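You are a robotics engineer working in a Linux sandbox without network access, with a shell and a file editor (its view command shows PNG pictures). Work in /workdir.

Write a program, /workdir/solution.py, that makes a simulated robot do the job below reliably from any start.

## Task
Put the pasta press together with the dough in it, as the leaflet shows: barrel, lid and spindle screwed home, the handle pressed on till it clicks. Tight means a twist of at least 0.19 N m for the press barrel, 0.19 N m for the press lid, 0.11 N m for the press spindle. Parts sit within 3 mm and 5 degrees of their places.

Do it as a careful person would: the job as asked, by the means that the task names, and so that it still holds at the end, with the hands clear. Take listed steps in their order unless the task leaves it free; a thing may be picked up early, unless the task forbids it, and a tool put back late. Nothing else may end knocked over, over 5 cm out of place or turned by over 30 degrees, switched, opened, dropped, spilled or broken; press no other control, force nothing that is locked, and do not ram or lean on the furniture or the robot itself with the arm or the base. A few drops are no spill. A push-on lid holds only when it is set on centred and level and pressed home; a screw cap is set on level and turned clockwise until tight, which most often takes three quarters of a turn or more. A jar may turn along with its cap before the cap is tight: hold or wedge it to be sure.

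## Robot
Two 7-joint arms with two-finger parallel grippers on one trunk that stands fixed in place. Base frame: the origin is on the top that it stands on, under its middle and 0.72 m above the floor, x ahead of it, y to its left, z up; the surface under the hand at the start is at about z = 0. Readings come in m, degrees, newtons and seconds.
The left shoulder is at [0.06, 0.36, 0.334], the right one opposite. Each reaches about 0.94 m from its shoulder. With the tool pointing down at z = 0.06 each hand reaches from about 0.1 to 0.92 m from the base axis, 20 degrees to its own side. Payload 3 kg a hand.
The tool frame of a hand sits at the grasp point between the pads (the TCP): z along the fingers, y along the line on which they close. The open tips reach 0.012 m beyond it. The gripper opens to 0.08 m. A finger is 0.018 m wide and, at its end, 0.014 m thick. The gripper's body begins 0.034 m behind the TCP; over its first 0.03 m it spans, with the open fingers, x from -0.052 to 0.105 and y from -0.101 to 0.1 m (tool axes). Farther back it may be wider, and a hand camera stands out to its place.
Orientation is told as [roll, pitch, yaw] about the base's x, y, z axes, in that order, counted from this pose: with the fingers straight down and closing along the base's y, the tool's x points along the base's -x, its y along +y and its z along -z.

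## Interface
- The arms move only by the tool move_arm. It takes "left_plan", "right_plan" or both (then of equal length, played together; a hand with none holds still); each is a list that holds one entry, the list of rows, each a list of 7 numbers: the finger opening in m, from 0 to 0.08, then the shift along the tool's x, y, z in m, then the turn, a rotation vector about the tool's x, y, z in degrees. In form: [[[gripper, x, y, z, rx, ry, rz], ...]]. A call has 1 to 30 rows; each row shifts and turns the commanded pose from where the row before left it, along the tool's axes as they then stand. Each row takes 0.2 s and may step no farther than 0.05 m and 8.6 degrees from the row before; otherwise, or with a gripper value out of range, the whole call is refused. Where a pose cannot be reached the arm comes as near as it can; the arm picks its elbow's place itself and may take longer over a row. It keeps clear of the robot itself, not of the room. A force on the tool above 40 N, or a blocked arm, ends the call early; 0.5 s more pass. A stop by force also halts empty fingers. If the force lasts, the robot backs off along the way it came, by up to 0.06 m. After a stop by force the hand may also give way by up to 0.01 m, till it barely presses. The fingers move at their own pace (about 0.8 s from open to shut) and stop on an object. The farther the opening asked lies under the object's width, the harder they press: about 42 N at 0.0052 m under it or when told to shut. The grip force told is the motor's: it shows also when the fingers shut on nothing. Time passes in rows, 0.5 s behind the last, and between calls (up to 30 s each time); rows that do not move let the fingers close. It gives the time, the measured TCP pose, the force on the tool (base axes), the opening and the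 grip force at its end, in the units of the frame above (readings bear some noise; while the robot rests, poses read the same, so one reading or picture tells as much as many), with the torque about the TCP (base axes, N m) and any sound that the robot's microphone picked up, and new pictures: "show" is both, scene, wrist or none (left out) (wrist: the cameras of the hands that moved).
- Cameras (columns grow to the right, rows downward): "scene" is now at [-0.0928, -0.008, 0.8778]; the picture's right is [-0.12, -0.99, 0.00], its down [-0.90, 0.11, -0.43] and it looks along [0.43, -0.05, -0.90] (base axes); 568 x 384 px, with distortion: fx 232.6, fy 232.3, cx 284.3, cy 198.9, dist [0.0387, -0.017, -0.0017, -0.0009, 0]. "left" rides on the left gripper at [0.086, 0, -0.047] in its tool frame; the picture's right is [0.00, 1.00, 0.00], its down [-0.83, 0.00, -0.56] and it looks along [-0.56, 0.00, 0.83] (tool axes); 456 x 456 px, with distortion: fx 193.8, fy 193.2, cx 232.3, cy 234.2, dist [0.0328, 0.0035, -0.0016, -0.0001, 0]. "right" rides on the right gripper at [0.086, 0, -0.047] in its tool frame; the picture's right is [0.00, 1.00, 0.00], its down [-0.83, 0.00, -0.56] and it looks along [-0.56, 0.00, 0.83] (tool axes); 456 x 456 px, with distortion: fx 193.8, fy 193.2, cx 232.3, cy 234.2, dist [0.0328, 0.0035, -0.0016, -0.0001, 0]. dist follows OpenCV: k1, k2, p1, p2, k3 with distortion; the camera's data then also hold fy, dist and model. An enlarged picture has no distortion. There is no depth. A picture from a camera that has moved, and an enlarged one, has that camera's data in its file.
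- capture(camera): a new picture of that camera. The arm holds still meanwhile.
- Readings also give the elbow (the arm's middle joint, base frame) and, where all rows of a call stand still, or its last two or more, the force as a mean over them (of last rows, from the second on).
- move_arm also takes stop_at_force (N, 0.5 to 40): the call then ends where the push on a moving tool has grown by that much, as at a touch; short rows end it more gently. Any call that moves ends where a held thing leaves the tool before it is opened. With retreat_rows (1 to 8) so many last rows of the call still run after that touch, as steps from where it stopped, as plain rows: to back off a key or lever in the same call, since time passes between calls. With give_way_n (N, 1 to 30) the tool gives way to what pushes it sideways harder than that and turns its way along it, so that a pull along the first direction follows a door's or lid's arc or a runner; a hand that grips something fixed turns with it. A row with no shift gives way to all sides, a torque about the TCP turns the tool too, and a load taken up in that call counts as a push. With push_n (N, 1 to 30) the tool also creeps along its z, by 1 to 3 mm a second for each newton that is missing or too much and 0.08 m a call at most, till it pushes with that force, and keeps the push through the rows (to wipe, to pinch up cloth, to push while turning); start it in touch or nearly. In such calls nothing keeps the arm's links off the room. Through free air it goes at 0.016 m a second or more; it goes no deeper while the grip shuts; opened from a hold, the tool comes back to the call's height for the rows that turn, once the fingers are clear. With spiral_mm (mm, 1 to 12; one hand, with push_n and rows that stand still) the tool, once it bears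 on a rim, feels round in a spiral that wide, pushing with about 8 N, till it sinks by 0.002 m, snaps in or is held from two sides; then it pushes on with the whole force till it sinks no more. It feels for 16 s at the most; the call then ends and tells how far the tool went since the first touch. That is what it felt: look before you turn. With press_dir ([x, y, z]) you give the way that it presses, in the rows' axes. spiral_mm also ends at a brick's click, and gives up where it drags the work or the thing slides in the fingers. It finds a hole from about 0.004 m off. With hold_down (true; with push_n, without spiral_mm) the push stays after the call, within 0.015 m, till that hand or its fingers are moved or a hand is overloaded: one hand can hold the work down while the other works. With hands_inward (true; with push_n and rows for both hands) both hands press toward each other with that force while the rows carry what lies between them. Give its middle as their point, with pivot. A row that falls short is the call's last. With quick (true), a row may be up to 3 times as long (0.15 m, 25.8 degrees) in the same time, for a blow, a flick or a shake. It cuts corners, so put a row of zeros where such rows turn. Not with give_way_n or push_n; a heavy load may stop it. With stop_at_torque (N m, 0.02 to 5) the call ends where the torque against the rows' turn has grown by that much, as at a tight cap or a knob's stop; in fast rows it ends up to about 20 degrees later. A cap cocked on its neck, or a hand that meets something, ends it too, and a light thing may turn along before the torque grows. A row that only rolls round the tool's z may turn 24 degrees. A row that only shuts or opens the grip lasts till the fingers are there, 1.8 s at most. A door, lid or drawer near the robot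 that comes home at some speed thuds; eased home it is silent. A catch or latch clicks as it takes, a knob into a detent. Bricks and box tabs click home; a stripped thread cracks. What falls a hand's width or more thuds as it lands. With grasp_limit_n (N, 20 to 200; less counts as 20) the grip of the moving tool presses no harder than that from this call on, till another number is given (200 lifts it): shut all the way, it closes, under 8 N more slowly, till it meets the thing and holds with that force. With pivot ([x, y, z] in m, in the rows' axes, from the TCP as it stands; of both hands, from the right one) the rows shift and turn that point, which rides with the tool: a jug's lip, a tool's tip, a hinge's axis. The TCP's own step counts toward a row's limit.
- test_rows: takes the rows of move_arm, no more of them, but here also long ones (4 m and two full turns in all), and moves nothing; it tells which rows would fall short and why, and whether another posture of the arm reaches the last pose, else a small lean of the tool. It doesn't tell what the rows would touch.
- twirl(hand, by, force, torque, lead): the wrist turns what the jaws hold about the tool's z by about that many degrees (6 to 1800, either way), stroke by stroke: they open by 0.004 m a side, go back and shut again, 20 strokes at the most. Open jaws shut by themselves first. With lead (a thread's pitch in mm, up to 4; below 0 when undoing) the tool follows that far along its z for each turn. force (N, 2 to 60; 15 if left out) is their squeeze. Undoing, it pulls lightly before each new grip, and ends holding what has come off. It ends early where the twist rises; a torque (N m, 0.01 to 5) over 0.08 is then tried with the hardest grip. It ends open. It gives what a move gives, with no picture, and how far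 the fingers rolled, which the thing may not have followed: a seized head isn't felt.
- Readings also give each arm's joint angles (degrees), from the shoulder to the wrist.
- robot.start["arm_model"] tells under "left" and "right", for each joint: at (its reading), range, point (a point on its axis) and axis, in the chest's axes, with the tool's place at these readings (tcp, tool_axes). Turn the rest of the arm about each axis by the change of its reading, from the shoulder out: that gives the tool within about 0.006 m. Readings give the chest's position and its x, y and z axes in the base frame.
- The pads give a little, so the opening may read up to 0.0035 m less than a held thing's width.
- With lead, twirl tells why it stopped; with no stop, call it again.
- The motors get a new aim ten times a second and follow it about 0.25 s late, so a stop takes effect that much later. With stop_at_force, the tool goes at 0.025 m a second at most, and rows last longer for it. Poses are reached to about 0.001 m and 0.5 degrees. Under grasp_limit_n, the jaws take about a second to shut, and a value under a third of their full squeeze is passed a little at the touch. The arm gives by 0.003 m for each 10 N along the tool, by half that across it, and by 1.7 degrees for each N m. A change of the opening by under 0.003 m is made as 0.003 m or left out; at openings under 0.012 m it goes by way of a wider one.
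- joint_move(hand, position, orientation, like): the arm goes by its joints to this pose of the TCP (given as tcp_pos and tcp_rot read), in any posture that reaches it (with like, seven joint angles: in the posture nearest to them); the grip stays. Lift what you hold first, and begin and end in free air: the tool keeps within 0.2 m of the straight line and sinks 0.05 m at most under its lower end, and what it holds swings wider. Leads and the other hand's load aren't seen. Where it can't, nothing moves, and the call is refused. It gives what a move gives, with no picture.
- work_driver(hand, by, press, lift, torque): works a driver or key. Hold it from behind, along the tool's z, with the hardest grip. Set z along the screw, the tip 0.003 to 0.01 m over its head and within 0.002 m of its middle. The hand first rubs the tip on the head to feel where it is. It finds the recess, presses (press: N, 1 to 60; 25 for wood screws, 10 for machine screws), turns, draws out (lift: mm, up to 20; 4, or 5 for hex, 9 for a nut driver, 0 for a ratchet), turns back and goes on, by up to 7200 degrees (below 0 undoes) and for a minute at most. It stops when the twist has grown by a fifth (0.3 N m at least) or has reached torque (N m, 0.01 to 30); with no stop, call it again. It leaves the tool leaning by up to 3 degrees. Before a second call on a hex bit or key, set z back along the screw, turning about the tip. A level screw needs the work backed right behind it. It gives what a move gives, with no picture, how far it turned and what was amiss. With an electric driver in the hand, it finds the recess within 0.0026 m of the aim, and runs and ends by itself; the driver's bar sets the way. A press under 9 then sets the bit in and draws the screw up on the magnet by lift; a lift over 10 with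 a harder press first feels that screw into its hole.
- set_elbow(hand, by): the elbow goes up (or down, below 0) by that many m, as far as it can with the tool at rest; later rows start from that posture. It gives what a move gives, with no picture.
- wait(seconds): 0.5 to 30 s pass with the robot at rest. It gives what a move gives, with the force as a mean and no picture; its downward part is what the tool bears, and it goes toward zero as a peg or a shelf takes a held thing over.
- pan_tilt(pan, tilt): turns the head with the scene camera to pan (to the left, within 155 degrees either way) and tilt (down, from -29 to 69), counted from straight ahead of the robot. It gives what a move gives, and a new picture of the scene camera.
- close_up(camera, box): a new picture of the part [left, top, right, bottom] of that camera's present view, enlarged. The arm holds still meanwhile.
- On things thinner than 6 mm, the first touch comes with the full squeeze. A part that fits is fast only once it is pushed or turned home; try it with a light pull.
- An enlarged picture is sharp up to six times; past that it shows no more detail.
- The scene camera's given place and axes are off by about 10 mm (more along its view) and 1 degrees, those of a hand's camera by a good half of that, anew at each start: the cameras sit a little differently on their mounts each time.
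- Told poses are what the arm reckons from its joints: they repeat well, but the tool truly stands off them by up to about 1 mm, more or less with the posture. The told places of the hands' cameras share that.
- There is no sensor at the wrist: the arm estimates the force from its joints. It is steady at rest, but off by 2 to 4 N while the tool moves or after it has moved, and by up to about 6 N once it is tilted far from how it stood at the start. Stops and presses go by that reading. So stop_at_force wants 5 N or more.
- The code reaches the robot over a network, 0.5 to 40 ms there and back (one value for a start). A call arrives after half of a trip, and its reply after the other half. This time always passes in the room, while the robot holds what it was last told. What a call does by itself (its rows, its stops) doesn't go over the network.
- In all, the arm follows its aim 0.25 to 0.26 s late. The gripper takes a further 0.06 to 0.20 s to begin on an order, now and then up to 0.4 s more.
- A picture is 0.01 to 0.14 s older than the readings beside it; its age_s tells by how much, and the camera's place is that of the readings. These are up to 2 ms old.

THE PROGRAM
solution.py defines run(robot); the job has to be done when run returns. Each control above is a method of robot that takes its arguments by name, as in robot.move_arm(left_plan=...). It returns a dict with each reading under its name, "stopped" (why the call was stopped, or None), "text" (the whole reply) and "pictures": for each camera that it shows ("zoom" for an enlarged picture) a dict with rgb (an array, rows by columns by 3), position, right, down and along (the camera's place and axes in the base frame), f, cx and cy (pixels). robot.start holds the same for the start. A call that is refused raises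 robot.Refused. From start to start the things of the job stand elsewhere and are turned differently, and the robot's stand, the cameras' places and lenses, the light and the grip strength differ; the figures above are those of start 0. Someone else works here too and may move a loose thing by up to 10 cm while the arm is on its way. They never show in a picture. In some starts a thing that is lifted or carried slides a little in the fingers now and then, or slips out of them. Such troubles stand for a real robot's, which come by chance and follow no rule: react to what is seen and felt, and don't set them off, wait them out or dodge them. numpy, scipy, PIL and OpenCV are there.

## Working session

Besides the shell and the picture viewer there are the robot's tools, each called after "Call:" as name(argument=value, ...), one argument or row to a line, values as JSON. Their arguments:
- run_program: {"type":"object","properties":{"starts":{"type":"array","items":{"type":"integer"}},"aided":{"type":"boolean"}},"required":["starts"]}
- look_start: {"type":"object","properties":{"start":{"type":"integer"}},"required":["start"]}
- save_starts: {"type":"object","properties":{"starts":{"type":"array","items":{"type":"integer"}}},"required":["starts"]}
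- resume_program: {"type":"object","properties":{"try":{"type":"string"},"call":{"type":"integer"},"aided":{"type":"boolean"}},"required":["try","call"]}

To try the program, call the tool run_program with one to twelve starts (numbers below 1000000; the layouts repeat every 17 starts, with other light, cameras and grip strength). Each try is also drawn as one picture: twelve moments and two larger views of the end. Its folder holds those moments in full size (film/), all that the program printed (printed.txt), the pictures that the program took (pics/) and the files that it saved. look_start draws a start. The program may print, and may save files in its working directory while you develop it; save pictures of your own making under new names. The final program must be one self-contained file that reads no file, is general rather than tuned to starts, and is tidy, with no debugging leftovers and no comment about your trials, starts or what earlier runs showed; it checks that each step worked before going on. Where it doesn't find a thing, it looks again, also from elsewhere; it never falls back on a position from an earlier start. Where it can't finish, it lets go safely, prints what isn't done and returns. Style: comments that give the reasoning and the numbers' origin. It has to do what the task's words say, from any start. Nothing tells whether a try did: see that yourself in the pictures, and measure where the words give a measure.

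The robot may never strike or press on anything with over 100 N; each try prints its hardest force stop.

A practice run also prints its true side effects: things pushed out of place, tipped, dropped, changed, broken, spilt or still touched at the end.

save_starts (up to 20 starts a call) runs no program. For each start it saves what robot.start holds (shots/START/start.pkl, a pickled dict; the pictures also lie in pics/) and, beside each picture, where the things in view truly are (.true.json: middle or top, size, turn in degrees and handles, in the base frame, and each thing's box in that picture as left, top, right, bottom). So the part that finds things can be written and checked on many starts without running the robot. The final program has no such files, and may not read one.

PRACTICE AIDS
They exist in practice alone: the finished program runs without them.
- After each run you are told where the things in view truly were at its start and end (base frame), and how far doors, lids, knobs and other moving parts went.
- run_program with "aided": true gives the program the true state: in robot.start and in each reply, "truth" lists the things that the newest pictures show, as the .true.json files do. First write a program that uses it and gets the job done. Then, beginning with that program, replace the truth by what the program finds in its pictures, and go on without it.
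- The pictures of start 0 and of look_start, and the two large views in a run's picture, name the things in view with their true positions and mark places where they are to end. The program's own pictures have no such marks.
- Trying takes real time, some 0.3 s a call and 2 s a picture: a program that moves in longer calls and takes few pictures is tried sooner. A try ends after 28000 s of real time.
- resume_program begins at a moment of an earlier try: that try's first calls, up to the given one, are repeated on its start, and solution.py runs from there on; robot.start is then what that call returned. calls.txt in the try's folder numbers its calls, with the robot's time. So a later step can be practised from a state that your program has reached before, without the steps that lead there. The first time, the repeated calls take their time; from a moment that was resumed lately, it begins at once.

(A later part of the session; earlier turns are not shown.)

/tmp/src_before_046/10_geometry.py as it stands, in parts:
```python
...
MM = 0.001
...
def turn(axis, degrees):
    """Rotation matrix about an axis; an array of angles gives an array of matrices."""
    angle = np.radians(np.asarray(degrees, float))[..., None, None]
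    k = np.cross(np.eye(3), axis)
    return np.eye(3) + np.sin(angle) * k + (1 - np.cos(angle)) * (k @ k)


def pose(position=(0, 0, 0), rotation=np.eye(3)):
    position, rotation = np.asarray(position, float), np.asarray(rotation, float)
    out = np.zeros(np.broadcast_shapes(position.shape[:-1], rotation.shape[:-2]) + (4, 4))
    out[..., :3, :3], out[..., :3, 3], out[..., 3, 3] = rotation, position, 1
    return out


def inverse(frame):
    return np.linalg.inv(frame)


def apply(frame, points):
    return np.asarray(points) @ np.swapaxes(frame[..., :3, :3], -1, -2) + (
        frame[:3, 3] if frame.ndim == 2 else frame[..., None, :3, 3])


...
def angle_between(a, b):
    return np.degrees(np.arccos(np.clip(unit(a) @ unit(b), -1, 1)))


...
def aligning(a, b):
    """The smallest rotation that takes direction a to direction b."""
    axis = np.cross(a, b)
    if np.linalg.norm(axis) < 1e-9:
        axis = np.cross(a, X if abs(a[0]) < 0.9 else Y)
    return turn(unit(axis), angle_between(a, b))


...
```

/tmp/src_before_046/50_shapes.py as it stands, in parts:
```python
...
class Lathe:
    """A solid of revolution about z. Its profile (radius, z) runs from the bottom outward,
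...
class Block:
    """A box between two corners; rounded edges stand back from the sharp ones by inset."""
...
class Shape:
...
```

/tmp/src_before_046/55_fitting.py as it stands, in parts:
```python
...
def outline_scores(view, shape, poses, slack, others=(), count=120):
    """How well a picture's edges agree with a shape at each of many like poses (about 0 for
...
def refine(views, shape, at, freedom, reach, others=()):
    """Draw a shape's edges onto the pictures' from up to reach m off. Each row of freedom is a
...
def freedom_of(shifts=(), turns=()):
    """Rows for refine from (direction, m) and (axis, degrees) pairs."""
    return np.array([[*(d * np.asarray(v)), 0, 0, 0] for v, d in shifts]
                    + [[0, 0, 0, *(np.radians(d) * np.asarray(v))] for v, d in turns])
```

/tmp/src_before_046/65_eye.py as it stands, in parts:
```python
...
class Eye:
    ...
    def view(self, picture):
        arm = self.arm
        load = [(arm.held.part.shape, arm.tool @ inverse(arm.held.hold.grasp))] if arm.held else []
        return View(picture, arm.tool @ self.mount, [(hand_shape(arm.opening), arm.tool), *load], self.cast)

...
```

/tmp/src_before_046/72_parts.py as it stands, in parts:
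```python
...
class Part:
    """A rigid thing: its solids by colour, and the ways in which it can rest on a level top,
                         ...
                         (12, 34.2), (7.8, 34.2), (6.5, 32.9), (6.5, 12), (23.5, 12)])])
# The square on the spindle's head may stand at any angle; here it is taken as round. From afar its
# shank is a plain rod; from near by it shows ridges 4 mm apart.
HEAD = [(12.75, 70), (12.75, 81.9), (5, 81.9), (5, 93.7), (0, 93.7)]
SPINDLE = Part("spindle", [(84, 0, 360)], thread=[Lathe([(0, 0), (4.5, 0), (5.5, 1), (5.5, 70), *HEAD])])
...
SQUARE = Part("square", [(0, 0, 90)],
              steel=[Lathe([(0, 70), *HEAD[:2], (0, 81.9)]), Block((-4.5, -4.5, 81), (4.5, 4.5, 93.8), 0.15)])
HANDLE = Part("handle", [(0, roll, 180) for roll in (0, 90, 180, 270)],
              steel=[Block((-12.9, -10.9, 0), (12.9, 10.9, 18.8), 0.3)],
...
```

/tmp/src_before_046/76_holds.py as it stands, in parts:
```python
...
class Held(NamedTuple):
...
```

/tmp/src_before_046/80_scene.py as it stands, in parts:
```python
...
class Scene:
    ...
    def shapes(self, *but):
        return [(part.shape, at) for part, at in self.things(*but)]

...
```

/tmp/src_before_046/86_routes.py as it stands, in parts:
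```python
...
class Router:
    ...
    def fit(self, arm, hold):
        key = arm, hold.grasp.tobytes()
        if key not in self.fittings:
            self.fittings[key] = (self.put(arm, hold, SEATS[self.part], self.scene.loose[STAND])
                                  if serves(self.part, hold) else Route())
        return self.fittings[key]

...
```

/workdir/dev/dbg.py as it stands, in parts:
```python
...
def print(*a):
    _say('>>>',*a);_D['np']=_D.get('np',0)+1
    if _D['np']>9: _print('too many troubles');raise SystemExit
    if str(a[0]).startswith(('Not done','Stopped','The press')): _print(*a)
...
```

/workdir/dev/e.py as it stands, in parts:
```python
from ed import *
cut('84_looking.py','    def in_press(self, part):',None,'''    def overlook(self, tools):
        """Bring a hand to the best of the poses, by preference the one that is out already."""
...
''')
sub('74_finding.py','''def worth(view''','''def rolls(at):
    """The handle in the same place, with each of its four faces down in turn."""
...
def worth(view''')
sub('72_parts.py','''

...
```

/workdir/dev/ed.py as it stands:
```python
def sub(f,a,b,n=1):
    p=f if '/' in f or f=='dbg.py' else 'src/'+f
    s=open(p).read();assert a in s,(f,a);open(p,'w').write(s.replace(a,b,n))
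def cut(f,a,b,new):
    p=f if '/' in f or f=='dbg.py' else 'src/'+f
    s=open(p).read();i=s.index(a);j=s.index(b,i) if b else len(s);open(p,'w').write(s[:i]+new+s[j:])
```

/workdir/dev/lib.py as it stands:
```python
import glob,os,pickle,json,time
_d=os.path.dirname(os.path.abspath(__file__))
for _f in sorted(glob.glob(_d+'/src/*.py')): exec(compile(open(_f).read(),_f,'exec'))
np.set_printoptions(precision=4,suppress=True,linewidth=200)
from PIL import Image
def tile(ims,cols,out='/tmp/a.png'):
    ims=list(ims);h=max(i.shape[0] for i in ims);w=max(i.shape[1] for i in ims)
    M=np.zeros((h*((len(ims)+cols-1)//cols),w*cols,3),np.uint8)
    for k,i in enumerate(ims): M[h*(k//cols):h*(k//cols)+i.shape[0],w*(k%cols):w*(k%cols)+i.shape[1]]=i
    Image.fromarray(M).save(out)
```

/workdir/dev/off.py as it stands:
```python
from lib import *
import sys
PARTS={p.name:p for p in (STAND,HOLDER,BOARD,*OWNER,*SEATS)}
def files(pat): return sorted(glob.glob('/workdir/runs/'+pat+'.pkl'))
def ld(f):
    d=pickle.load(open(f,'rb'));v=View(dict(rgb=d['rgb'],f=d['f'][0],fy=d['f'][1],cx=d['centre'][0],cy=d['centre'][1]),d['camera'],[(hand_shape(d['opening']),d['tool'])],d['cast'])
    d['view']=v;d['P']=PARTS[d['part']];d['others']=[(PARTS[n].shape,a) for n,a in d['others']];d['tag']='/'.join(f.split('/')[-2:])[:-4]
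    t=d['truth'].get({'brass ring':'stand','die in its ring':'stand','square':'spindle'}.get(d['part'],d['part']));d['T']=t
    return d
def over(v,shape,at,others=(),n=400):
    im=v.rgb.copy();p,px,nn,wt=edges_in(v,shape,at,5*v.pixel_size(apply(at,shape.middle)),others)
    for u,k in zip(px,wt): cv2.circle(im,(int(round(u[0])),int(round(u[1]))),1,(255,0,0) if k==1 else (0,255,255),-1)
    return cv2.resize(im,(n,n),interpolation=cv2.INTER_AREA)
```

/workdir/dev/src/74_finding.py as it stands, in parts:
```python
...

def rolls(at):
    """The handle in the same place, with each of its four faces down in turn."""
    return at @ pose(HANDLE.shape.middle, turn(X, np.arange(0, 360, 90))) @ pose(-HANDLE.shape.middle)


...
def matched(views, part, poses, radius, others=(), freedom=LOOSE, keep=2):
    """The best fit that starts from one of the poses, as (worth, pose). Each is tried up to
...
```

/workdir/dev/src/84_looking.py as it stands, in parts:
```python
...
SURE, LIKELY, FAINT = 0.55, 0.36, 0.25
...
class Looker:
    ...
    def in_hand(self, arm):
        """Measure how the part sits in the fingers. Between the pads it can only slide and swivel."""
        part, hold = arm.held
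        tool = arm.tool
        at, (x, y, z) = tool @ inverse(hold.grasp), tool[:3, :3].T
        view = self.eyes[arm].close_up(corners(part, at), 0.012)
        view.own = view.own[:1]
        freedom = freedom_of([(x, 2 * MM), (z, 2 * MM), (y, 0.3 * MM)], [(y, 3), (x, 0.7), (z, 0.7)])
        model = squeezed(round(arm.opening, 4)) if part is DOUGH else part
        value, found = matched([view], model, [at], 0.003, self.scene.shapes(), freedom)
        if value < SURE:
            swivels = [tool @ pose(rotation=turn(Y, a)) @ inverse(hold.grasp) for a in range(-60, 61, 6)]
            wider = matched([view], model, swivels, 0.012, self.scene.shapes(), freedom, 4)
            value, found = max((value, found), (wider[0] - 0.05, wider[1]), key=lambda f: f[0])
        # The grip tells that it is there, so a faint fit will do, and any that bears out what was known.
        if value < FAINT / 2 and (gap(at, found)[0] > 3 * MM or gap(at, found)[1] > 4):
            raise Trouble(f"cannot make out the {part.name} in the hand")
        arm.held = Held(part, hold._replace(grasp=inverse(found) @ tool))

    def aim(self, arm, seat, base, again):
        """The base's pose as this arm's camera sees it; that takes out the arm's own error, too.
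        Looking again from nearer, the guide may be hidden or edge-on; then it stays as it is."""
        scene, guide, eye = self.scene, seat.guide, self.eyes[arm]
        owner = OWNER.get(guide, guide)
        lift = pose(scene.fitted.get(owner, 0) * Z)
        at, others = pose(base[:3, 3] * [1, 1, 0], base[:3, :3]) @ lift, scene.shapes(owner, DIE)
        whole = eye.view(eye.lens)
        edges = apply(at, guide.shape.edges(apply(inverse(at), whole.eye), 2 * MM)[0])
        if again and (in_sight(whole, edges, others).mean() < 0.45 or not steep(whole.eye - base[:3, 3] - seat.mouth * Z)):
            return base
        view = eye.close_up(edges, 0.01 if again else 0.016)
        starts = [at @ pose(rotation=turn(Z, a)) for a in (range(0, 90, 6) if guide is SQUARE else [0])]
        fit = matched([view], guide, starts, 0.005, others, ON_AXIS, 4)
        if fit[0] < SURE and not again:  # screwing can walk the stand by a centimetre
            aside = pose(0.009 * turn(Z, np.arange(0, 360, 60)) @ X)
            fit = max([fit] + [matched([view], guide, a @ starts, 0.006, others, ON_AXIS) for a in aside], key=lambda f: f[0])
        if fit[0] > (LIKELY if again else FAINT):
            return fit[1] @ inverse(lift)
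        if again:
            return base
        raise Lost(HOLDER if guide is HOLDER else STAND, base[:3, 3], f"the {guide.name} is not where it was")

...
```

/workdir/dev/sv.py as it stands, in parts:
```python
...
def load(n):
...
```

```bash
cd /workdir/dev; cat > q.py <<'E'
from off import *
BLK=Block((-4.5, -4.5, 81), (4.5, 4.5, 93.8), 0.15)
WH=Shape(Lathe([(0, 0), (4.5, 0), (5.5, 1), (5.5, 70), *HEAD[:2], (0, 81.9)]),BLK)
RG=Shape(Lathe([(0, 0), *((6 if z % 4 else 4.75, z) for z in range(0, 71, 2)), *HEAD[:2], (0, 81.9)]),BLK)
def by_square(view, at, freedom,shape,pen=0):
    tried = []
    y = freedom[3, 3:] / np.linalg.norm(freedom[3, 3:])
    head = apply(at, 0.082 * Z)
    for swivel in range(-16, 17, 4):
        spins = pose(head, turn(y, swivel)) @ pose(-head) @ at @ pose(rotation=turn(Z, np.arange(0, 90, 6)))
        start = max(spins, key=lambda spin: outline_scores(view, SQUARE.shape, spin[None], 0.6 * MM)[0])
        tried.append(refine([view], shape, start, np.vstack([freedom, freedom_of(turns=[(start[:3, 2], 5)])]), 1.5 * MM))
    found, share = max(tried, key=lambda fit: fit[1]-pen*angle_between(fit[0][:3,2],at[:3,2]))
    return share, pose(found[:3, 3], aligning(at[:3, 2], found[:3, 2]) @ at[:3, :3])
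E=[];S=[]
for f in files('03*/d*_hand_spindle')+files('041_start1701/d*_hand_spindle'):
    d=pickle.load(open(f,'rb'));at=d['poses'][0] if len(d['poses'])==1 else d['poses'][10]
    a=angle_between(d['camera'][:3,3]-apply(at,.082*Z),at[:3,2])
    if a>32: continue
    d=ld(f);R=[d['at']]+[by_square(d['view'],at,d['freedom'],s,p)[1] for s,p in ((SQUARE.shape,0),(SQUARE.shape,.005),(WH,0),(WH,.005),(RG,.005))]
    sw=lambda p:round(angle_between((inverse(p)@d['tool'])[:3,2],-Z),1)
    if d['T']: E.append([((apply(p,SPINDLE.shape.middle)-d['T']['centre'])*1000)@d['tool'][:3,:3] for p in R])
    else: print([float(sw(p)) for p in R])
E=np.array(E);E=E-np.median(E,0);print(E.std(0).round(2).T);print(np.sort(np.linalg.norm(E,axis=2),0)[-6:].round(1))
E
timeout 560 ./py q.py
```

```text
[78.5, 78.6, 78.6, 78.5, 78.5, 78.8]
[75.2, 74.7, 74.7, 75.0, 75.0, 74.7]
[70.4, 74.9, 74.9, 75.1, 75.1, 75.2]
[71.3, 75.0, 75.0, 75.0, 75.0, 74.7]
[73.4, 78.8, 78.8, 79.2, 79.2, 78.9]
[73.4, 78.8, 78.8, 79.3, 79.3, 78.9]
[71.4, 80.3, 80.3, 80.8, 80.8, 79.6]
[71.9, 80.4, 80.4, 80.1, 80.1, 79.6]
[72.0, 80.4, 80.4, 79.3, 79.3, 79.6]
[71.5, 80.6, 80.6, 81.9, 81.9, 79.5]
[71.4, 80.2, 80.2, 81.8, 80.1, 79.5]
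[71.7, 80.3, 80.3, 79.2, 79.2, 79.6]
[71.2, 80.4, 80.4, 79.2, 79.2, 80.1]
[71.6, 76.5, 76.5, 79.1, 79.1, 78.9]
[[0.75 0.38 0.38 0.39 0.39 0.46]
 [0.55 0.61 0.63 0.62 0.63 0.56]
 [1.22 0.85 0.62 0.61 0.46 0.67]]
[[2.3 1.8 1.4 1.5 1.2 1.5]
 [2.4 2.  1.4 1.7 1.4 1.6]
 [2.9 2.2 1.8 1.7 1.6 1.7]
 [4.  2.5 2.  1.8 1.7 1.9]
 [4.2 2.6 2.2 2.  1.7 2. ]
 [4.3 3.  2.4 2.2 1.9 2.1]]
```

```bash
cd /workdir/dev; cat > /tmp/p2.py <<'E'
from ed import *
cut('72_parts.py',"# The square on the spindle's head","HANDLE = Part(",'''# The square on the spindle's head may stand at any angle, so for finding it, it is taken as round.
# From afar the shank is a plain rod; from near by it shows ridges 4 mm apart.
SHANK, COLLAR = [(0, 0), (4.5, 0), (5.5, 1), (5.5, 70)], [(12.75, 70), (12.75, 81.9)]
HEAD = [*COLLAR, (5, 81.9), (5, 93.7), (0, 93.7)]
PEG = Block((-4.5, -4.5, 81), (4.5, 4.5, 93.8), 0.15)
SPINDLE = Part("spindle", [(84, 0, 360)], thread=[Lathe([*SHANK, *HEAD])])
RIDGED = Shape(Lathe([(0, 0), *((6 if z % 4 else 4.75, z) for z in range(0, 71, 2)), *HEAD]))
SQUARED = Shape(Lathe([*SHANK, *COLLAR, (0, 81.9)]), PEG)
SQUARE = Part("square", [(0, 0, 90)], steel=[Lathe([(0, 70), *COLLAR, (0, 81.9)]), PEG])
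''')
sub('74_finding.py','def rolls(at):','''def by_square(view, at, hinge, freedom):
    """Seen from its head's end, the spindle shows little but the square, whose edges then have to
    tell how it has swivelled about the hinge. Of fits that are as good, the one nearest to what was known wins."""
    head, fits = apply(at, 0.082 * Z), []
    for swivel in range(-16, 17, 4):
        spins = pose(head, turn(hinge, swivel)) @ pose(-head) @ at @ pose(rotation=turn(Z, np.arange(0, 90, 6)))
        start = max(spins, key=lambda spin: outline_scores(view, SQUARE.shape, spin[None], 0.6 * MM)[0])
        found, share = refine([view], SQUARED, start, np.vstack([freedom, freedom_of(turns=[(start[:3, 2], 5)])]), 1.5 * MM)
        fits.append((share - 0.005 * angle_between(found[:3, 2], at[:3, 2]),
                     pose(found[:3, 3], aligning(at[:3, 2], found[:3, 2]) @ at[:3, :3])))
    return max(fits, key=lambda fit: fit[0])


def rolls(at):''')
cut('84_looking.py',"        value, found = matched([view], model, [at], 0.003","    def aim(self",'''        fits = [matched([view], model, [at], 0.003, self.scene.shapes(), freedom)]
        if part is SPINDLE and angle_between(view.eye - apply(at, 0.082 * Z), at[:3, 2]) < 32:
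            fits.append(by_square(view, at, y, freedom))
        if max(value for value, _ in fits) < SURE:
            swivels = [tool @ pose(rotation=turn(Y, a)) @ inverse(hold.grasp) for a in range(-60, 61, 6)]
            value, found = matched([view], model, swivels, 0.012, self.scene.shapes(), freedom, 4)
            fits.append((value - 0.05, found))
        # The grip tells that it is there, so a faint fit will do; without even that, the hold counts as unchanged.
        found = max([*fits, (FAINT / 2, at)], key=lambda fit: fit[0])[1]
        arm.held = Held(part, hold._replace(grasp=inverse(found) @ tool))

''')
E
PYTHONPATH=. python3 /tmp/p2.py && ./build.sh dbg.py; (timeout 570 ./py allplan.py 0 1 3 4 6 7 > /tmp/ap1.txt 2>&1 &); timeout 570 ./py allplan.py 8 9 15 16 13 2 > /tmp/ap2.txt 2>&1; cat /tmp/ap1.txt /tmp/ap2.txt
```

```text
0 die -1.6; barrel -1.5; dough -1.0; piston -0.3; lid -2.0; spindle -4.1; handle -5.8 [l p[55.  4.  9.] t0 w17 [ 71  22  -1 135   1  23  46]]
1 die -1.8; barrel -1.2; dough -0.7; piston -2.7; lid -1.3; spindle -7.1 [l p[-4.  0. 76.] t-90 w26 [ 57  25  21 127  -6  30 -98]]; handle -6.8 [l p[40. -0.  5.] t-160 w17 [ 65  17   6 139  36  32  49]]
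3 die -2.4; barrel -6.0 [r p[-4.  0.  8.] t-80 w54 [   0   75   75  131  -60   59 -191]]; dough -0.5; piston -0.4; lid -1.6; spindle -5.6 [r p[ 4.  0. 76.] t78 w26 [ -1  24  30 139 -14  17 -95]]; handle -1.5
4 die -1.4; barrel -1.6; dough -1.0; piston -0.6; lid -1.3; spindle -8.0 [r p[19.  0. 76.] t90 w12 [  26   16    1  144  -20   13 -176]]; handle -1.3
8 die -1.6; barrel -3.0; dough -0.6; piston -0.7; lid -2.2; spindle -8.4 [l p[19.  0. 76.] t-90 w12 [ 36  26  40 135  30  29  49]]; handle -5.8 [l p[-55.  -4.  10.] t0 w17 [  69   28    2  123   -3   29 -104]]
9 die -1.9; barrel -1.6; dough -1.1; piston -0.6; lid -1.6; spindle -3.0; handle -10.6 [l DRAG [  41   28    4  126  -13    7 -143]]
```

Call:
run_program(
  starts=[3405,3406,3413,3414,3416,3401,3409,3412,3400,3403,3404,3407],
)

```text
start 3405: the program ran to its end; ended at 887 s after 483 calls; force stops 0; side effects: none; picture: runs/046_start3405/film.png
truly, at the start (base frame, m): pasta press stand middle [0.401, -0.011, 0.055], turned -153.0 degrees; bronze pasta die middle [0.172, 0.139, 0.008], turned -144.0 degrees; pasta dough middle [0.302, 0.203, 0.025], turned -61.0 degrees; press piston middle [0.135, -0.092, 0.013], turned 92.0 degrees; press barrel middle [0.159, 0.02, 0.026], turned 1.0 degrees; press lid middle [0.063, -0.133, 0.017], turned -94.0 degrees; press spindle middle [0.256, 0.092, 0.011], turned 142.0 degrees; press handle middle [0.25, -0.063, 0.01], turned 93.0 degrees; pasta press leaflet middle [0.647, 0.005, 0.118], turned -91.0 degrees; drying rod middle [0.355, 0.389, 0.017], turned -90.0 degrees; drying rod middle [0.348, 0.349, 0.017], turned -90.0 degrees; drying rod middle [0.35, 0.309, 0.017], turned -90.0 degrees; drying rod middle [0.351, 0.429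, 0.017], turned -90.0 degrees; rod rest middle [0.35, 0.388, 0.01], turned -90.0 degrees; drying rod middle [0.345, 0.269, 0.017], turned -90.0 degrees; drying rod middle [0.346, 0.469, 0.017], turned -90.0 degrees
truly, at the end (base frame, m): pasta press stand middle [0.402, -0.011, 0.055], turned -153.0 degrees; bronze pasta die middle [0.402, -0.011, 0.11], turned 111.0 degrees; pasta dough middle [0.399, -0.011, 0.143], turned -59.0 degrees; press barrel middle [0.402, -0.011, 0.148], turned -18.0 degrees; press lid middle [0.402, -0.011, 0.201], turned -99.0 degrees; press spindle middle [0.402, -0.011, 0.241], turned -4.0 degrees; press handle middle [0.402, -0.011, 0.286], turned -94.0 degrees
The press is together.

start 3406: the program ran to its end; ended at 1270 s after 649 calls; force stops 0; side effects: none; picture: runs/046_start3406/film.png
truly, at the start (base frame, m): pasta press stand middle [0.407, -0.504, 0.055], turned 7.0 degrees; bronze pasta die middle [0.196, -0.362, 0.008], turned -153.0 degrees; pasta dough middle [0.406, -0.378, 0.017], turned -150.0 degrees; press piston middle [0.267, -0.59, 0.013], turned -103.0 degrees; press barrel middle [0.192, -0.278, 0.026], turned 176.0 degrees; press lid middle [0.281, -0.669, 0.017], turned 103.0 degrees; press spindle middle [0.169, -0.625, 0.01], turned -110.0 degrees; press handle middle [0.188, -0.486, 0.01], turned 170.0 degrees; rack handle middle [0.209, -0.78, 0.045], turned 0.0 degrees; rack handle middle [0.209, -0.9, 0.045], turned 0.0 degrees; notched rail middle [0.267, -0.84, 0.036], turned -90.0 degrees; drying rod middle [0.355, -0.061, 0.017], turned -90.0 degrees; drying rod middle [0.348, -0.101, 0.017], turned -90.0 degrees; drying rod middle [0.35, -0.141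, 0.017], turned -90.0 degrees; drying rod middle [0.351, -0.021, 0.017], turned -90.0 degrees; rod rest middle [0.35, -0.062, 0.01], turned -90.0 degrees
truly, at the end (base frame, m): pasta press stand middle [0.407, -0.503, 0.055], turned 6.0 degrees; press barrel middle [0.407, -0.503, 0.148], turned -28.0 degrees; press lid middle [0.407, -0.503, 0.201], turned 140.0 degrees; press spindle middle [0.407, -0.503, 0.241], turned -92.0 degrees; press handle middle [0.407, -0.503, 0.286], turned -2.0 degrees
truly, parts that move: window handle turns from 0 (shut) to 90 (open) degrees: 0 at the start, 0 to 0 on the way, 0 at the end
The press is together.

start 3413: the program ran to its end; ended at 1016 s after 564 calls; force stops 0; side effects: none; picture: runs/046_start3413/film.png
truly, at the start (base frame, m): pasta press stand middle [0.354, -0.019, 0.055], turned -91.0 degrees; bronze pasta die middle [0.153, 0.187, 0.008], turned 7.0 degrees; pasta dough middle [0.482, -0.146, 0.025], turned -127.0 degrees; press piston middle [0.235, -0.017, 0.013], turned 66.0 degrees; press barrel middle [0.288, 0.178, 0.026], turned 68.0 degrees; press lid middle [0.182, -0.124, 0.017], turned -110.0 degrees; press spindle middle [0.471, -0.001, 0.01], turned 125.0 degrees; press handle middle [0.136, 0.037, 0.01], turned -62.0 degrees; pasta press leaflet middle [0.649, -0.01, 0.118], turned -90.0 degrees; drying rod middle [0.35, 0.309, 0.017], turned -90.0 degrees; dough board middle [0.42, 0.16, 0.005], turned -86.0 degrees; drying rod middle [0.348, 0.349, 0.017], turned -90.0 degrees; drying rod middle [0.345, 0.269, 0.017], turned -90.0 degrees; drying rod middle [0.355, 0.389, 0.017], turned -90.0 degrees; spindle holder middle [0.36, -0.18,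 0.018], turned -90.0 degrees; rod rest middle [0.35, 0.388, 0.01], turned -90.0 degrees
truly, at the end (base frame, m): pasta press stand middle [0.353, -0.02, 0.055], turned -91.0 degrees; bronze pasta die middle [0.353, -0.02, 0.11], turned 65.0 degrees; pasta dough middle [0.352, -0.018, 0.143], turned -114.0 degrees; press piston middle [0.353, -0.02, 0.181], turned -101.0 degrees; press barrel middle [0.353, -0.02, 0.148], turned 129.0 degrees; press lid middle [0.353, -0.02, 0.201], turned -72.0 degrees; press spindle middle [0.353, -0.02, 0.241], turned -84.0 degrees; press handle middle [0.353, -0.02, 0.286], turned 9.0 degrees
The press is together.

start 3414: the program ran to its end; ended at 990 s after 479 calls; force stops 0; side effects: none; picture: runs/046_start3414/film.png
truly, at the start (base frame, m): pasta press stand middle [0.414, 0.008, 0.055], turned -80.0 degrees; bronze pasta die middle [0.28, 0.12, 0.008], turned -169.0 degrees; pasta dough middle [0.219, 0.194, 0.025], turned 19.0 degrees; press piston middle [0.162, 0.133, 0.013], turned -179.0 degrees; press barrel middle [0.136, -0.059, 0.026], turned 88.0 degrees; press lid middle [0.206, -0.219, 0.017], turned -27.0 degrees; press spindle middle [0.459, -0.209, 0.011], turned -168.0 degrees; press handle middle [0.277, -0.018, 0.01], turned -67.0 degrees; pasta press leaflet middle [0.643, 0.096, 0.118], turned -87.0 degrees; drip pan middle [0.428, -0.39, 0.013], turned -90.0 degrees; notched rail middle [0.322, -0.39, 0.036], turned -90.0 degrees; spindle holder middle [0.36, -0.18, 0.018], turned -90.0 degrees; dough board middle [0.42, 0.16, 0.005], turned -86.0 degrees; skewer rack leaflet middle [0.649, -0.68, 0.118], turned -90.0 degrees; drying rod middle [0.345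, 0.269, 0.017], turned -90.0 degrees; notched rail middle [0.267, -0.39, 0.036], turned -90.0 degrees
truly, at the end (base frame, m): pasta press stand middle [0.414, 0.008, 0.055], turned -81.0 degrees; bronze pasta die middle [0.415, 0.008, 0.11], turned 110.0 degrees; pasta dough middle [0.414, 0.007, 0.143], turned 119.0 degrees; press piston middle [0.414, 0.008, 0.181], turned 175.0 degrees; press barrel middle [0.414, 0.008, 0.148], turned -167.0 degrees; press lid middle [0.414, 0.008, 0.201], turned -136.0 degrees; press spindle middle [0.414, 0.008, 0.241], turned -69.0 degrees; press handle middle [0.414, 0.008, 0.286], turned -69.0 degrees
truly, parts that move: window sash turns from 0 (shut) to 80 (open) degrees: 0 at the start, 0 to 0 on the way, 0 at the end
The press is together.

start 3416: the program ran to its end; ended at 960 s after 546 calls; force stops 0; side effects: none; picture: runs/046_start3416/film.png
truly, at the start (base frame, m): pasta press stand middle [0.362, -0.135, 0.055], turned -16.0 degrees; bronze pasta die middle [0.279, 0.091, 0.008], turned 78.0 degrees; pasta dough middle [0.173, 0.096, 0.025], turned -18.0 degrees; press piston middle [0.143, -0.016, 0.013], turned 68.0 degrees; press barrel middle [0.143, -0.123, 0.026], turned 106.0 degrees; press lid middle [0.139, -0.245, 0.017], turned 36.0 degrees; press spindle middle [0.27, 0.019, 0.011], turned 65.0 degrees; press handle middle [0.215, -0.146, 0.01], turned -87.0 degrees; pasta press leaflet middle [0.612, -0.154, 0.118], turned -87.0 degrees; spindle holder middle [0.36, -0.28, 0.018], turned -90.0 degrees; dough board middle [0.42, 0.06, 0.005], turned -86.0 degrees; drying rod middle [0.35, 0.209, 0.017], turned -90.0 degrees; drying rod middle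 [0.345, 0.169, 0.017], turned -90.0 degrees; drip pan middle [0.428, -0.49, 0.013], turned -90.0 degrees; notched rail middle [0.322, -0.49, 0.036], turned -90.0 degrees; drying rod middle [0.348, 0.249, 0.017], turned -90.0 degrees
truly, at the end (base frame, m): pasta press stand middle [0.362, -0.135, 0.055], turned -17.0 degrees; bronze pasta die middle [0.362, -0.135, 0.11], turned 104.0 degrees; pasta dough middle [0.361, -0.133, 0.143], turned 26.0 degrees; press barrel middle [0.362, -0.135, 0.148], turned 55.0 degrees; press lid middle [0.362, -0.135, 0.201], turned 138.0 degrees; press spindle middle [0.362, -0.135, 0.241], turned -36.0 degrees; press handle middle [0.362, -0.135, 0.286], turned -34.0 degrees
The press is together.

start 3401: the program ran to its end; ended at 1028 s after 611 calls; force stops 0; side effects: none; picture: runs/046_start3401/film.png
truly, at the start (base frame, m): pasta press stand middle [0.413, 0.015, 0.055], turned -175.0 degrees; bronze pasta die middle [0.127, 0.097, 0.008], turned 121.0 degrees; pasta dough middle [0.456, -0.104, 0.025], turned 119.0 degrees; press piston middle [0.102, -0.008, 0.013], turned 5.0 degrees; press barrel middle [0.267, 0.146, 0.026], turned 98.0 degrees; press lid middle [0.233, -0.218, 0.017], turned -118.0 degrees; press spindle middle [0.183, -0.174, 0.011], turned -83.0 degrees; press handle middle [0.132, -0.095, 0.01], turned -169.0 degrees; pasta press leaflet middle [0.654, 0.042, 0.118], turned -90.0 degrees
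truly, at the end (base frame, m): pasta press stand middle [0.413, 0.015, 0.055], turned -175.0 degrees; press barrel middle [0.413, 0.015, 0.148], turned -68.0 degrees; press lid middle [0.413, 0.015, 0.201], turned -79.0 degrees; press spindle middle [0.413, 0.015, 0.241], turned 94.0 degrees; press handle middle [0.413, 0.015, 0.286], turned 2.0 degrees
The press is together.

start 3409: the program ran to its end; ended at 1188 s after 597 calls; force stops 1, the hardest at 40 N; side effects: none; picture: runs/046_start3409/film.png
truly, at the start (base frame, m): pasta press stand middle [0.355, -0.122, 0.055], turned -97.0 degrees; bronze pasta die middle [0.116, -0.082, 0.008], turned 179.0 degrees; pasta dough middle [0.504, 0.034, 0.021], turned 79.0 degrees; press piston middle [0.28, 0.048, 0.013], turned 179.0 degrees; press barrel middle [0.189, 0.063, 0.026], turned -3.0 degrees; press lid middle [0.167, -0.241, 0.017], turned -64.0 degrees; press spindle middle [0.226, -0.061, 0.01], turned -148.0 degrees; press handle middle [0.48, -0.131, 0.01], turned -96.0 degrees; spindle holder middle [0.36, -0.28, 0.018], turned -90.0 degrees; pasta press leaflet middle [0.641, -0.155, 0.118], turned -91.0 degrees; drip pan middle [0.428, -0.49, 0.013], turned -90.0 degrees; notched rail middle [0.322, -0.49, 0.036], turned -90.0 degrees; rack handle middle [0.209, -0.43, 0.045], turned 0.0 degrees; notched rail middle [0.267, -0.49, 0.036], turned -90.0 degrees; rail holder middle [0.265, -0.49, 0.01], turned -90.0 degrees; dough board middle [0.418, 0.03, 0.005], turned -94.0 degrees
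truly, at the end (base frame, m): pasta press stand middle [0.355, -0.122, 0.055], turned -97.0 degrees; pasta dough middle [0.354, -0.124, 0.143], turned 130.0 degrees; press piston middle [0.355, -0.121, 0.181], turned -174.0 degrees; press barrel middle [0.355, -0.122, 0.148], turned -37.0 degrees; press lid middle [0.355, -0.122, 0.201], turned 67.0 degrees; press spindle middle [0.355, -0.122, 0.241], turned -51.0 degrees; press handle middle [0.355, -0.122, 0.286], turned -50.0 degrees
truly, parts that move: window handle turns from 0 (shut) to 90 (open) degrees: 0 at the start, 0 to 0 on the way, 0 at the end; window sash turns from 0 (shut) to 80 (open) degrees: 0 at the start, 0 to 0 on the way, 0 at the end
The press is together.

start 3412: the program ran to its end; ended at 698 s after 259 calls; force stops 0; side effects: none; picture: runs/046_start3412/film.png
truly, at the start (base frame, m): pasta press stand middle [0.417, 0.072, 0.055], turned -99.0 degrees; bronze pasta die middle [0.25, 0.272, 0.008], turned -176.0 degrees; pasta dough middle [0.314, 0.234, 0.025], turned 91.0 degrees; press piston middle [0.244, -0.106, 0.013], turned -110.0 degrees; press barrel middle [0.07, 0.219, 0.026], turned -153.0 degrees; press lid middle [0.272, 0.133, 0.017], turned 119.0 degrees; press spindle middle [0.272, -0.006, 0.011], turned -28.0 degrees; press handle middle [0.126, -0.022, 0.01], turned -43.0 degrees; drying rod middle [0.355, 0.489, 0.017], turned -90.0 degrees; drying rod middle [0.351, 0.529, 0.017], turned -90.0 degrees; drying rod middle [0.348, 0.449, 0.017], turned -90.0 degrees; rod rest middle [0.35, 0.488, 0.01], turned -90.0 degrees; drying rod middle [0.35, 0.409, 0.017], turned -90.0 degrees; drying rod middle [0.346, 0.569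, 0.017], turned -90.0 degrees; skewer rack leaflet middle [0.649, -0.58, 0.118], turned -90.0 degrees; drying rod middle [0.353, 0.609, 0.017], turned -90.0 degrees
truly, at the end (base frame, m): pasta press stand middle [0.417, 0.072, 0.055], turned -99.0 degrees; bronze pasta die middle [0.417, 0.072, 0.11], turned 152.0 degrees; pasta dough middle [0.314, 0.234, 0.025], turned 91.0 degrees; press piston middle [0.244, -0.106, 0.013], turned -110.0 degrees; press barrel middle [0.07, 0.219, 0.026], turned -153.0 degrees; press lid middle [0.272, 0.133, 0.017], turned 119.0 degrees; press spindle middle [0.272, -0.006, 0.011], turned -28.0 degrees; press handle middle [0.126, -0.022, 0.01], turned -43.0 degrees
too many troubles
too many troubles

start 3400: the program ran to its end; ended at 804 s after 443 calls; force stops 0; side effects: none; picture: runs/046_start3400/film.png
truly, at the start (base frame, m): pasta press stand middle [0.389, -0.037, 0.055], turned -11.0 degrees; bronze pasta die middle [0.307, 0.162, 0.008], turned 10.0 degrees; pasta dough middle [0.444, 0.216, 0.025], turned -94.0 degrees; press piston middle [0.247, 0.04, 0.013], turned 76.0 degrees; press barrel middle [0.184, 0.125, 0.026], turned 20.0 degrees; press lid middle [0.218, -0.228, 0.017], turned 100.0 degrees; press spindle middle [0.505, -0.192, 0.011], turned 117.0 degrees; press handle middle [0.179, -0.098, 0.01], turned 156.0 degrees; pasta press leaflet middle [0.643, 0.084, 0.118], turned -92.0 degrees; dough board middle [0.42, 0.16, 0.005], turned -86.0 degrees; spindle holder middle [0.36, -0.18, 0.018], turned -90.0 degrees; drip pan middle [0.428, -0.39, 0.013], turned -90.0 degrees
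truly, at the end (base frame, m): pasta press stand middle [0.389, -0.037, 0.055], turned -12.0 degrees; bronze pasta die middle [0.39, -0.037, 0.11], turned 28.0 degrees; pasta dough middle [0.387, -0.035, 0.143], turned -103.0 degrees; press barrel middle [0.389, -0.037, 0.148], turned 33.0 degrees; press lid middle [0.389, -0.037, 0.201], turned 9.0 degrees; press spindle middle [0.389, -0.037, 0.241], turned -55.0 degrees; press handle middle [0.389, -0.037, 0.286], turned -55.0 degrees
The press is together.

start 3403: the program ran to its end; ended at 1008 s after 479 calls; force stops 0; side effects: none; picture: runs/046_start3403/film.png
truly, at the start (base frame, m): pasta press stand middle [0.353, 0.007, 0.055], turned -93.0 degrees; bronze pasta die middle [0.27, -0.211, 0.008], turned 174.0 degrees; pasta dough middle [0.471, 0.093, 0.025], turned -87.0 degrees; press piston middle [0.229, 0.083, 0.013], turned 67.0 degrees; press barrel middle [0.108, 0.083, 0.026], turned -52.0 degrees; press lid middle [0.199, -0.219, 0.017], turned -75.0 degrees; press spindle middle [0.453, -0.055, 0.016], turned -36.0 degrees; press handle middle [0.14, -0.064, 0.01], turned 8.0 degrees; pasta press leaflet middle [0.64, 0.034, 0.118], turned -93.0 degrees; spindle holder middle [0.36, -0.18, 0.018], turned -90.0 degrees; drying rod middle [0.355, 0.389, 0.017], turned -90.0 degrees; drying rod middle [0.348, 0.349, 0.017], turned -90.0 degrees; drying rod middle [0.35, 0.309, 0.017], turned -90.0 degrees; drying rod middle [0.351, 0.429, 0.017], turned -90.0 degrees; rod rest middle [0.35, 0.388, 0.01], turned -90.0 degrees; drying rod middle [0.345, 0.269, 0.017], turned -90.0 degrees
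truly, at the end (base frame, m): pasta press stand middle [0.352, 0.004, 0.055], turned -95.0 degrees; pasta dough middle [0.35, 0.005, 0.143], turned -88.0 degrees; press piston middle [0.352, 0.004, 0.181], turned 35.0 degrees; press barrel middle [0.352, 0.004, 0.148], turned 47.0 degrees; press lid middle [0.352, 0.004, 0.201], turned -168.0 degrees; press spindle middle [0.352, 0.004, 0.241], turned -54.0 degrees; press handle middle [0.352, 0.004, 0.286], turned 36.0 degrees
The press is together.

start 3404: the program ran to its end; ended at 803 s after 388 calls; force stops 0; side effects: none; picture: runs/046_start3404/film.png
truly, at the start (base frame, m): pasta press stand middle [0.315, 0.084, 0.055], turned -90.0 degrees; bronze pasta die middle [0.191, 0.17, 0.008], turned 145.0 degrees; pasta dough middle [0.473, 0.118, 0.025], turned 101.0 degrees; press piston middle [0.449, -0.029, 0.013], turned 153.0 degrees; press barrel middle [0.143, 0.071, 0.026], turned 123.0 degrees; press lid middle [0.265, 0.278, 0.017], turned -47.0 degrees; press spindle middle [0.471, -0.112, 0.011], turned 49.0 degrees; press handle middle [0.231, -0.092, 0.01], turned -61.0 degrees; spindle holder middle [0.36, -0.08, 0.018], turned -90.0 degrees; drip pan middle [0.428, -0.29, 0.013], turned -90.0 degrees; pasta press leaflet middle [0.657, 0.092, 0.118], turned -91.0 degrees; dough board middle [0.42, 0.26, 0.005], turned -86.0 degrees; drying rod middle [0.345, 0.369, 0.017], turned -90.0 degrees; drying rod middle [0.35, 0.409, 0.017], turned -90.0 degrees; notched rail middle [0.322, -0.29, 0.036], turned -90.0 degrees; drying rod middle [0.348, 0.449, 0.017], turned -90.0 degrees
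truly, at the end (base frame, m): pasta press stand middle [0.315, 0.084, 0.055], turned -91.0 degrees; bronze pasta die middle [0.315, 0.085, 0.11], turned 114.0 degrees; pasta dough middle [0.315, 0.082, 0.143], turned 70.0 degrees; press barrel middle [0.315, 0.084, 0.148], turned -27.0 degrees; press lid middle [0.315, 0.084, 0.201], turned -48.0 degrees; press spindle middle [0.315, 0.084, 0.241], turned -177.0 degrees; press handle middle [0.315, 0.084, 0.286], turned -2.0 degrees
The press is together.

start 3407: the program ran to its end; ended at 961 s after 518 calls; force stops 0; side effects: none; picture: runs/046_start3407/film.png
truly, at the start (base frame, m): pasta press stand middle [0.36, -0.01, 0.055], turned -90.0 degrees; bronze pasta die middle [0.061, 0.075, 0.008], turned 148.0 degrees; pasta dough middle [0.483, 0.108, 0.017], turned 13.0 degrees; press piston middle [0.209, 0.131, 0.013], turned 161.0 degrees; press barrel middle [0.169, -0.063, 0.026], turned -56.0 degrees; press lid middle [0.247, -0.199, 0.017], turned -6.0 degrees; press spindle middle [0.483, -0.019, 0.011], turned 163.0 degrees; press handle middle [0.321, 0.173, 0.01], turned -129.0 degrees; pasta press leaflet middle [0.652, 0.074, 0.118], turned -88.0 degrees; dough board middle [0.435, 0.187, 0.005], turned -77.0 degrees; drying rod middle [0.345, 0.269, 0.017], turned -90.0 degrees; drying rod middle [0.35, 0.309, 0.017], turned -90.0 degrees; drying rod middle [0.348, 0.349, 0.017], turned -90.0 degrees; drying rod middle [0.355, 0.389, 0.017], turned -90.0 degrees; rod rest middle [0.35, 0.388, 0.01], turned -90.0 degrees; drying rod middle [0.351, 0.429, 0.017], turned -90.0 degrees
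truly, at the end (base frame, m): pasta press stand middle [0.349, -0.014, 0.055], turned -98.0 degrees; pasta dough middle [0.351, -0.016, 0.143], turned 139.0 degrees; press piston middle [0.349, -0.014, 0.181], turned -79.0 degrees; press barrel middle [0.349, -0.014, 0.148], turned -52.0 degrees; press lid middle [0.349, -0.014, 0.201], turned 8.0 degrees; press spindle middle [0.349, -0.014, 0.241], turned -17.0 degrees; press handle middle [0.349, -0.014, 0.286], turned 161.0 degrees
The press is together.
```

```bash
cd /workdir/dev; ./sm 46 10; W=230 ./lg 46 3412 ">>>|FIRST|NEXT|REFUSED|joint_move|move_arm" 60 | sed -n 4,50p
```

```text
== start3400 barrel:3.0 lid:3.0 spindle:4.1  0neg [804 c131] END [] 
== start3401 barrel:3.0 lid:3.0 spindle:4.1  0neg [1028 c221] END [] 
[337] dough: it does not sit in its place
== start3403 barrel:3.0 lid:2.9 spindle:4.0  0neg [1008 c271] END [] 
== start3404 barrel:3.0 lid:3.0 spindle:4.1  0neg [804 c185] END [] 
== start3405 barrel:3.0 lid:3.0 spindle:4.1  0neg [887 c134] END [] 
== start3406 barrel:3.0 lid:3.0 spindle:4.2  0neg [1270 c353] END [] 
[147] die: no hand can take it
[312] die: the die is not where it was
[344] die: the die has slipped out of the fingers
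[1152] handle: the handle has slipped out of the fingers
== start3407 barrel:3.0 lid:3.0 spindle:4.1  0neg [961 c166] END [] 
[427] dough: it does not sit in its place
== start3409 barrel:2.9 lid:2.9 spindle:4.1  0neg [1188 c274] END [] hardest at 40 N
[142] die: the die is not where it was
[515] lid: the lid has slipped out of the fingers
== start3412  0neg [698 c410] END ['barrel', 'dough', 'piston', 'lid', 'spindle', 'handle'] 
[215] barrel: the right arm falls short
[258] barrel: the left arm finds no way
[304] barrel: the right arm falls short
[358] barrel: the left arm finds no way
[387] barrel: the left arm finds no way
[432] barrel: the left arm finds no way
[497] barrel: the left arm finds no way
[579] barrel: the left arm finds no way
[622] barrel: the left arm finds no way
[698] barrel: the left arm finds no way
== start3413 barrel:3.0 lid:3.0 spindle:4.1  0neg [1016 c185] END [] 
[165] barrel: the barrel is not where it was
== start3414 barrel:3.0 lid:3.0 spindle:4.1  0neg [990 c265] END [] 
[279] barrel: the fingers met something on the way to the barrel
== start3416 barrel:3.0 lid:3.0 spindle:4.1  0neg [960 c157] END [] 
[215] >>> barrel: the right arm falls short
[218] FIRST barrel merit -4.01 left hold p[-1.1 0. 80.6] tilt -35.0 w47 q [ 23. 79. 74. 156. -66. 122. 25.] seat None 
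[258] >>> barrel: the left arm finds no way
[258] FIRST barrel merit -4.56 right hold p[-3.9 0. 84.7] tilt -80.0 w47 q [ 86. 28. -4. 125. -96. -4. -26.] seat None 
[304] >>> barrel: the right arm falls short
[307] FIRST barrel merit -4.34 left hold p[-1.1 0. 80.6] tilt -35.0 w47 q [-153. -63. -107. 158. -62. 108. 19.] seat None 
[350] REFUSED joint_move [-153. -63. -107. 158. -62. 108. 19.] joint_move was refused: it found no way there; nothing moved
[351] REFUSED joint_move [-153. -63. -107. 158. -62. 108. 19.] joint_move was refused: it found no way there; nothing moved
[351] REFUSED joint_move [-154. -70. -100. 158. -57. 109. 16.] joint_move was refused: it found no way there; nothing moved
[358] >>> barrel: the left arm finds no way
[358] FIRST barrel merit -5.58 left hold p[-1.1 0. 80.6] tilt -35.0 w47 q [ 32. 49. 72. 159. -56. 97. 13.] seat None 
[387] >>> barrel: the left arm finds no way
[387] FIRST barrel merit -6.13 left hold p[-1.1 0. 80.6] tilt -35.0 w47 q [-134. 79. -66. 160. 52. 89. -83.] seat None 
[423] REFUSED joint_move [-134. 79. -66. 160. 52. 89. -83.] joint_move was refused: it found no way there; nothing moved
[424] REFUSED joint_move [-134. 79. -66. 160. 52. 89. -83.] joint_move was refused: it found no way there; nothing moved
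[425] REFUSED joint_move [-134. 79. -66. 160. 52. 89. -83.] joint_move was refused: it found no way there; nothing moved
[432] >>> barrel: the left arm finds no way
[432] FIRST barrel merit -5.85 left hold p[-1.1 0. 80.6] tilt -35.0 w47 q [ 46. -79. 114. 160. 52. 89. -83.] seat None 
[479] REFUSED joint_move [ 46. -79. 114. 160. 52. 89. -83.] joint_move was refused: it found no way there; nothing moved
[480] REFUSED joint_move [ 46. -79. 114. 160. 52. 89. -83.] joint_move was refused: it found no way there; nothing moved
[482] REFUSED joint_move [ 46. -79. 114. 160. 52. 89. -83.] joint_move was refused: it found no way there; nothing moved
[483] REFUSED joint_move [ 46. -79. 114. 160. 52. 89. -83.] joint_move was refused: it found no way there; nothing moved
[497] >>> barrel: the left arm finds no way
[497] FIRST barrel merit -7.00 left hold p[-1.1 0. 80.6] tilt -35.0 w47 q [ 23. 79. 74. 156. -67. 122. 25.] seat None 
[551] REFUSED joint_move [ 23. 79. 74. 156. -67. 122. 25.] joint_move was refused: it found no way there; nothing moved
[552] REFUSED joint_move [ 23. 79. 74. 156. -67. 122. 25.] joint_move was refused: it found no way there; nothing moved
[554] REFUSED joint_move [ 23. 79. 74. 156. -67. 122. 25.] joint_move was refused: it found no way there; nothing moved
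[554] REFUSED joint_move [ 23. 79. 74. 156. -67. 122. 25.] joint_move was refused: it found no way there; nothing moved
[563] REFUSED joint_move [-11. 86. 143. 26. 62. 159. -2.] joint_move was refused: it found no way there; nothing moved
[579] >>> barrel: the left arm finds no way
[579] FIRST barrel merit -7.15 left hold p[-1.1 0. 80.6] tilt -35.0 w47 q [-153. -63. -107. 158. -62. 108. 19.] seat None 
[611] REFUSED joint_move [-153. -63. -107. 158. -62. 108. 19.] joint_move was refused: it found no way there; nothing moved
[613] REFUSED joint_move [-153. -63. -107. 158. -62. 108. 19.] joint_move was refused: it found no way there; nothing moved
[614] REFUSED joint_move [-153. -63. -107. 158. -62. 108. 19.] joint_move was refused: it found no way there; nothing moved
[615] REFUSED joint_move [-153. -63. -107. 158. -62. 108. 19.] joint_move was refused: it found no way there; nothing moved
[622] >>> barrel: the left arm finds no way
[622] FIRST barrel merit -7.67 left hold p[-1.1 0. 80.6] tilt -35.0 w47 q [ 32. 49. 72. 159. -56. 97. 13.] seat None 
[676] REFUSED joint_move [ 32. 49. 72. 159. -56. 97. 13.] joint_move was refused: it found no way there; nothing moved
[678] REFUSED joint_move [ 32. 49. 72. 159. -56. 97. 13.] joint_move was refused: it found no way there; nothing moved
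[678] REFUSED joint_move [ 32. 51. 78. 159. -44. 92. 7.] joint_move was refused: it found no way there; nothing moved
[678] REFUSED joint_move [ 32. 51. 78. 159. -44. 92. 7.] joint_move was refused: it found no way there; nothing moved
[698] >>> barrel: the left arm finds no way
[698] >>> Not done: barrel, dough, piston, lid, spindle, handle
```

```bash
cd /workdir/dev; W=230 ./seg 46 3412 150 216 30;  W=230 ./seg 46 3412 258 305 30; grep -n "" ../runs/046_start3412/calls.txt | awk -F'[ :]+' '1' | sed -n '100,135p' | cut -c1-160
```

```text
[152] d004_hand_die w 0.76 at [0.4154 0.0701 0.1651] tilt 0.1 yaw 82 hold p[ 0.2 -0.1 17.9] tilt 0.1 w38 open 0.0371 grip 29.5
[152] d005_aim_ring w 0.69 at [0.4168 0.0707 0.0002] tilt 0.0 yaw 81 
[156] d006_hand_die w 0.70 at [0.4171 0.0712 0.1353] tilt 0.1 yaw 82 hold p[ 0.2 -0.1 17.9] tilt 0.2 w38 open 0.0371 grip 29.0
[156] d007_aim_ring w 0.71 at [ 0.417 0.0711 -0. ] tilt 0.0 yaw 81 
[159] d008_hand_die w 0.68 at [0.4178 0.0716 0.1151] tilt 0.1 yaw 82 hold p[ 0.2 -0.1 17.9] tilt 0.2 w38 open 0.0371 grip 28.4
[159] d009_aim_ring w 0.74 at [0.4167 0.0707 0.0004] tilt 0.0 yaw 81 
[163] d010_hand_die w 0.67 at [0.4164 0.0709 0.1153] tilt 0.1 yaw 82 hold p[ 0.2 -0.1 17.9] tilt 0.2 w38 open 0.0371 grip 28.7
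[163] d011_aim_ring w 0.73 at [0.4162 0.0708 0.0004] tilt 0.0 yaw 81 
[165] lowered [ 0.5 -0.2 0.6] F [-1. -0.3 -1.9]
[167] d012_in_press_die w 0.75 at [0.4169 0.0717 0.102 ] tilt 0.3 yaw 81 
[167] FIRST barrel merit -3.73 right hold p[-3.9 0. 84.7] tilt -80.0 w47 q [ 59. 30. 25. 127. -98. 7. -32.] seat None 
[206] d013_locate_barrel w 0.76 at [0.1126 0.2409 0.0278] tilt 92.7 yaw 28 
[210] d014_locate_barrel w 0.74 at [0.1123 0.2405 0.0277] tilt 92.6 yaw 28 
[215] >>> barrel: the right arm falls short
[258] >>> barrel: the left arm finds no way
[258] FIRST barrel merit -4.56 right hold p[-3.9 0. 84.7] tilt -80.0 w47 q [ 86. 28. -4. 125. -96. -4. -26.] seat None 
[296] d015_locate_barrel w 0.80 at [0.1125 0.2409 0.0275] tilt 92.5 yaw 28 
[300] d016_locate_barrel w 0.73 at [0.1124 0.2408 0.0274] tilt 92.6 yaw 27 
[304] >>> barrel: the right arm falls short
100:100 154.2 s move_arm
101:101 154.9 s move_arm
102:102 155.7 s move_arm
103:103 155.7 s close_up
104:104 155.9 s close_up
105:105 157.2 s move_arm
106:106 157.9 s move_arm
107:107 158.6 s move_arm
108:108 159.4 s move_arm
109:109 159.4 s close_up
110:110 159.6 s close_up
111:111 160.5 s move_arm
112:112 161.2 s move_arm
113:113 161.9 s move_arm
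114:114 162.7 s move_arm
115:115 162.7 s close_up
116:116 162.9 s close_up
117:117 164.6 s move_arm
118:118 165.7 s move_arm
119:119 167.2 s move_arm
120:120 167.3 s close_up
121:121 198.2 s move_arm
122:122 202.0 s joint_move
123:123 203.6 s joint_move
124:124 206.2 s joint_move
125:125 206.2 s close_up
126:126 208.7 s move_arm
127:127 209.6 s move_arm
128:128 210.3 s move_arm
129:129 210.4 s close_up
130:130 212.3 s move_arm
131:131 213.1 s move_arm
132:132 213.8 s move_arm
133:133 214.5 s move_arm
134:134 215.3 s move_arm
135:135 217.6 s move_arm
```

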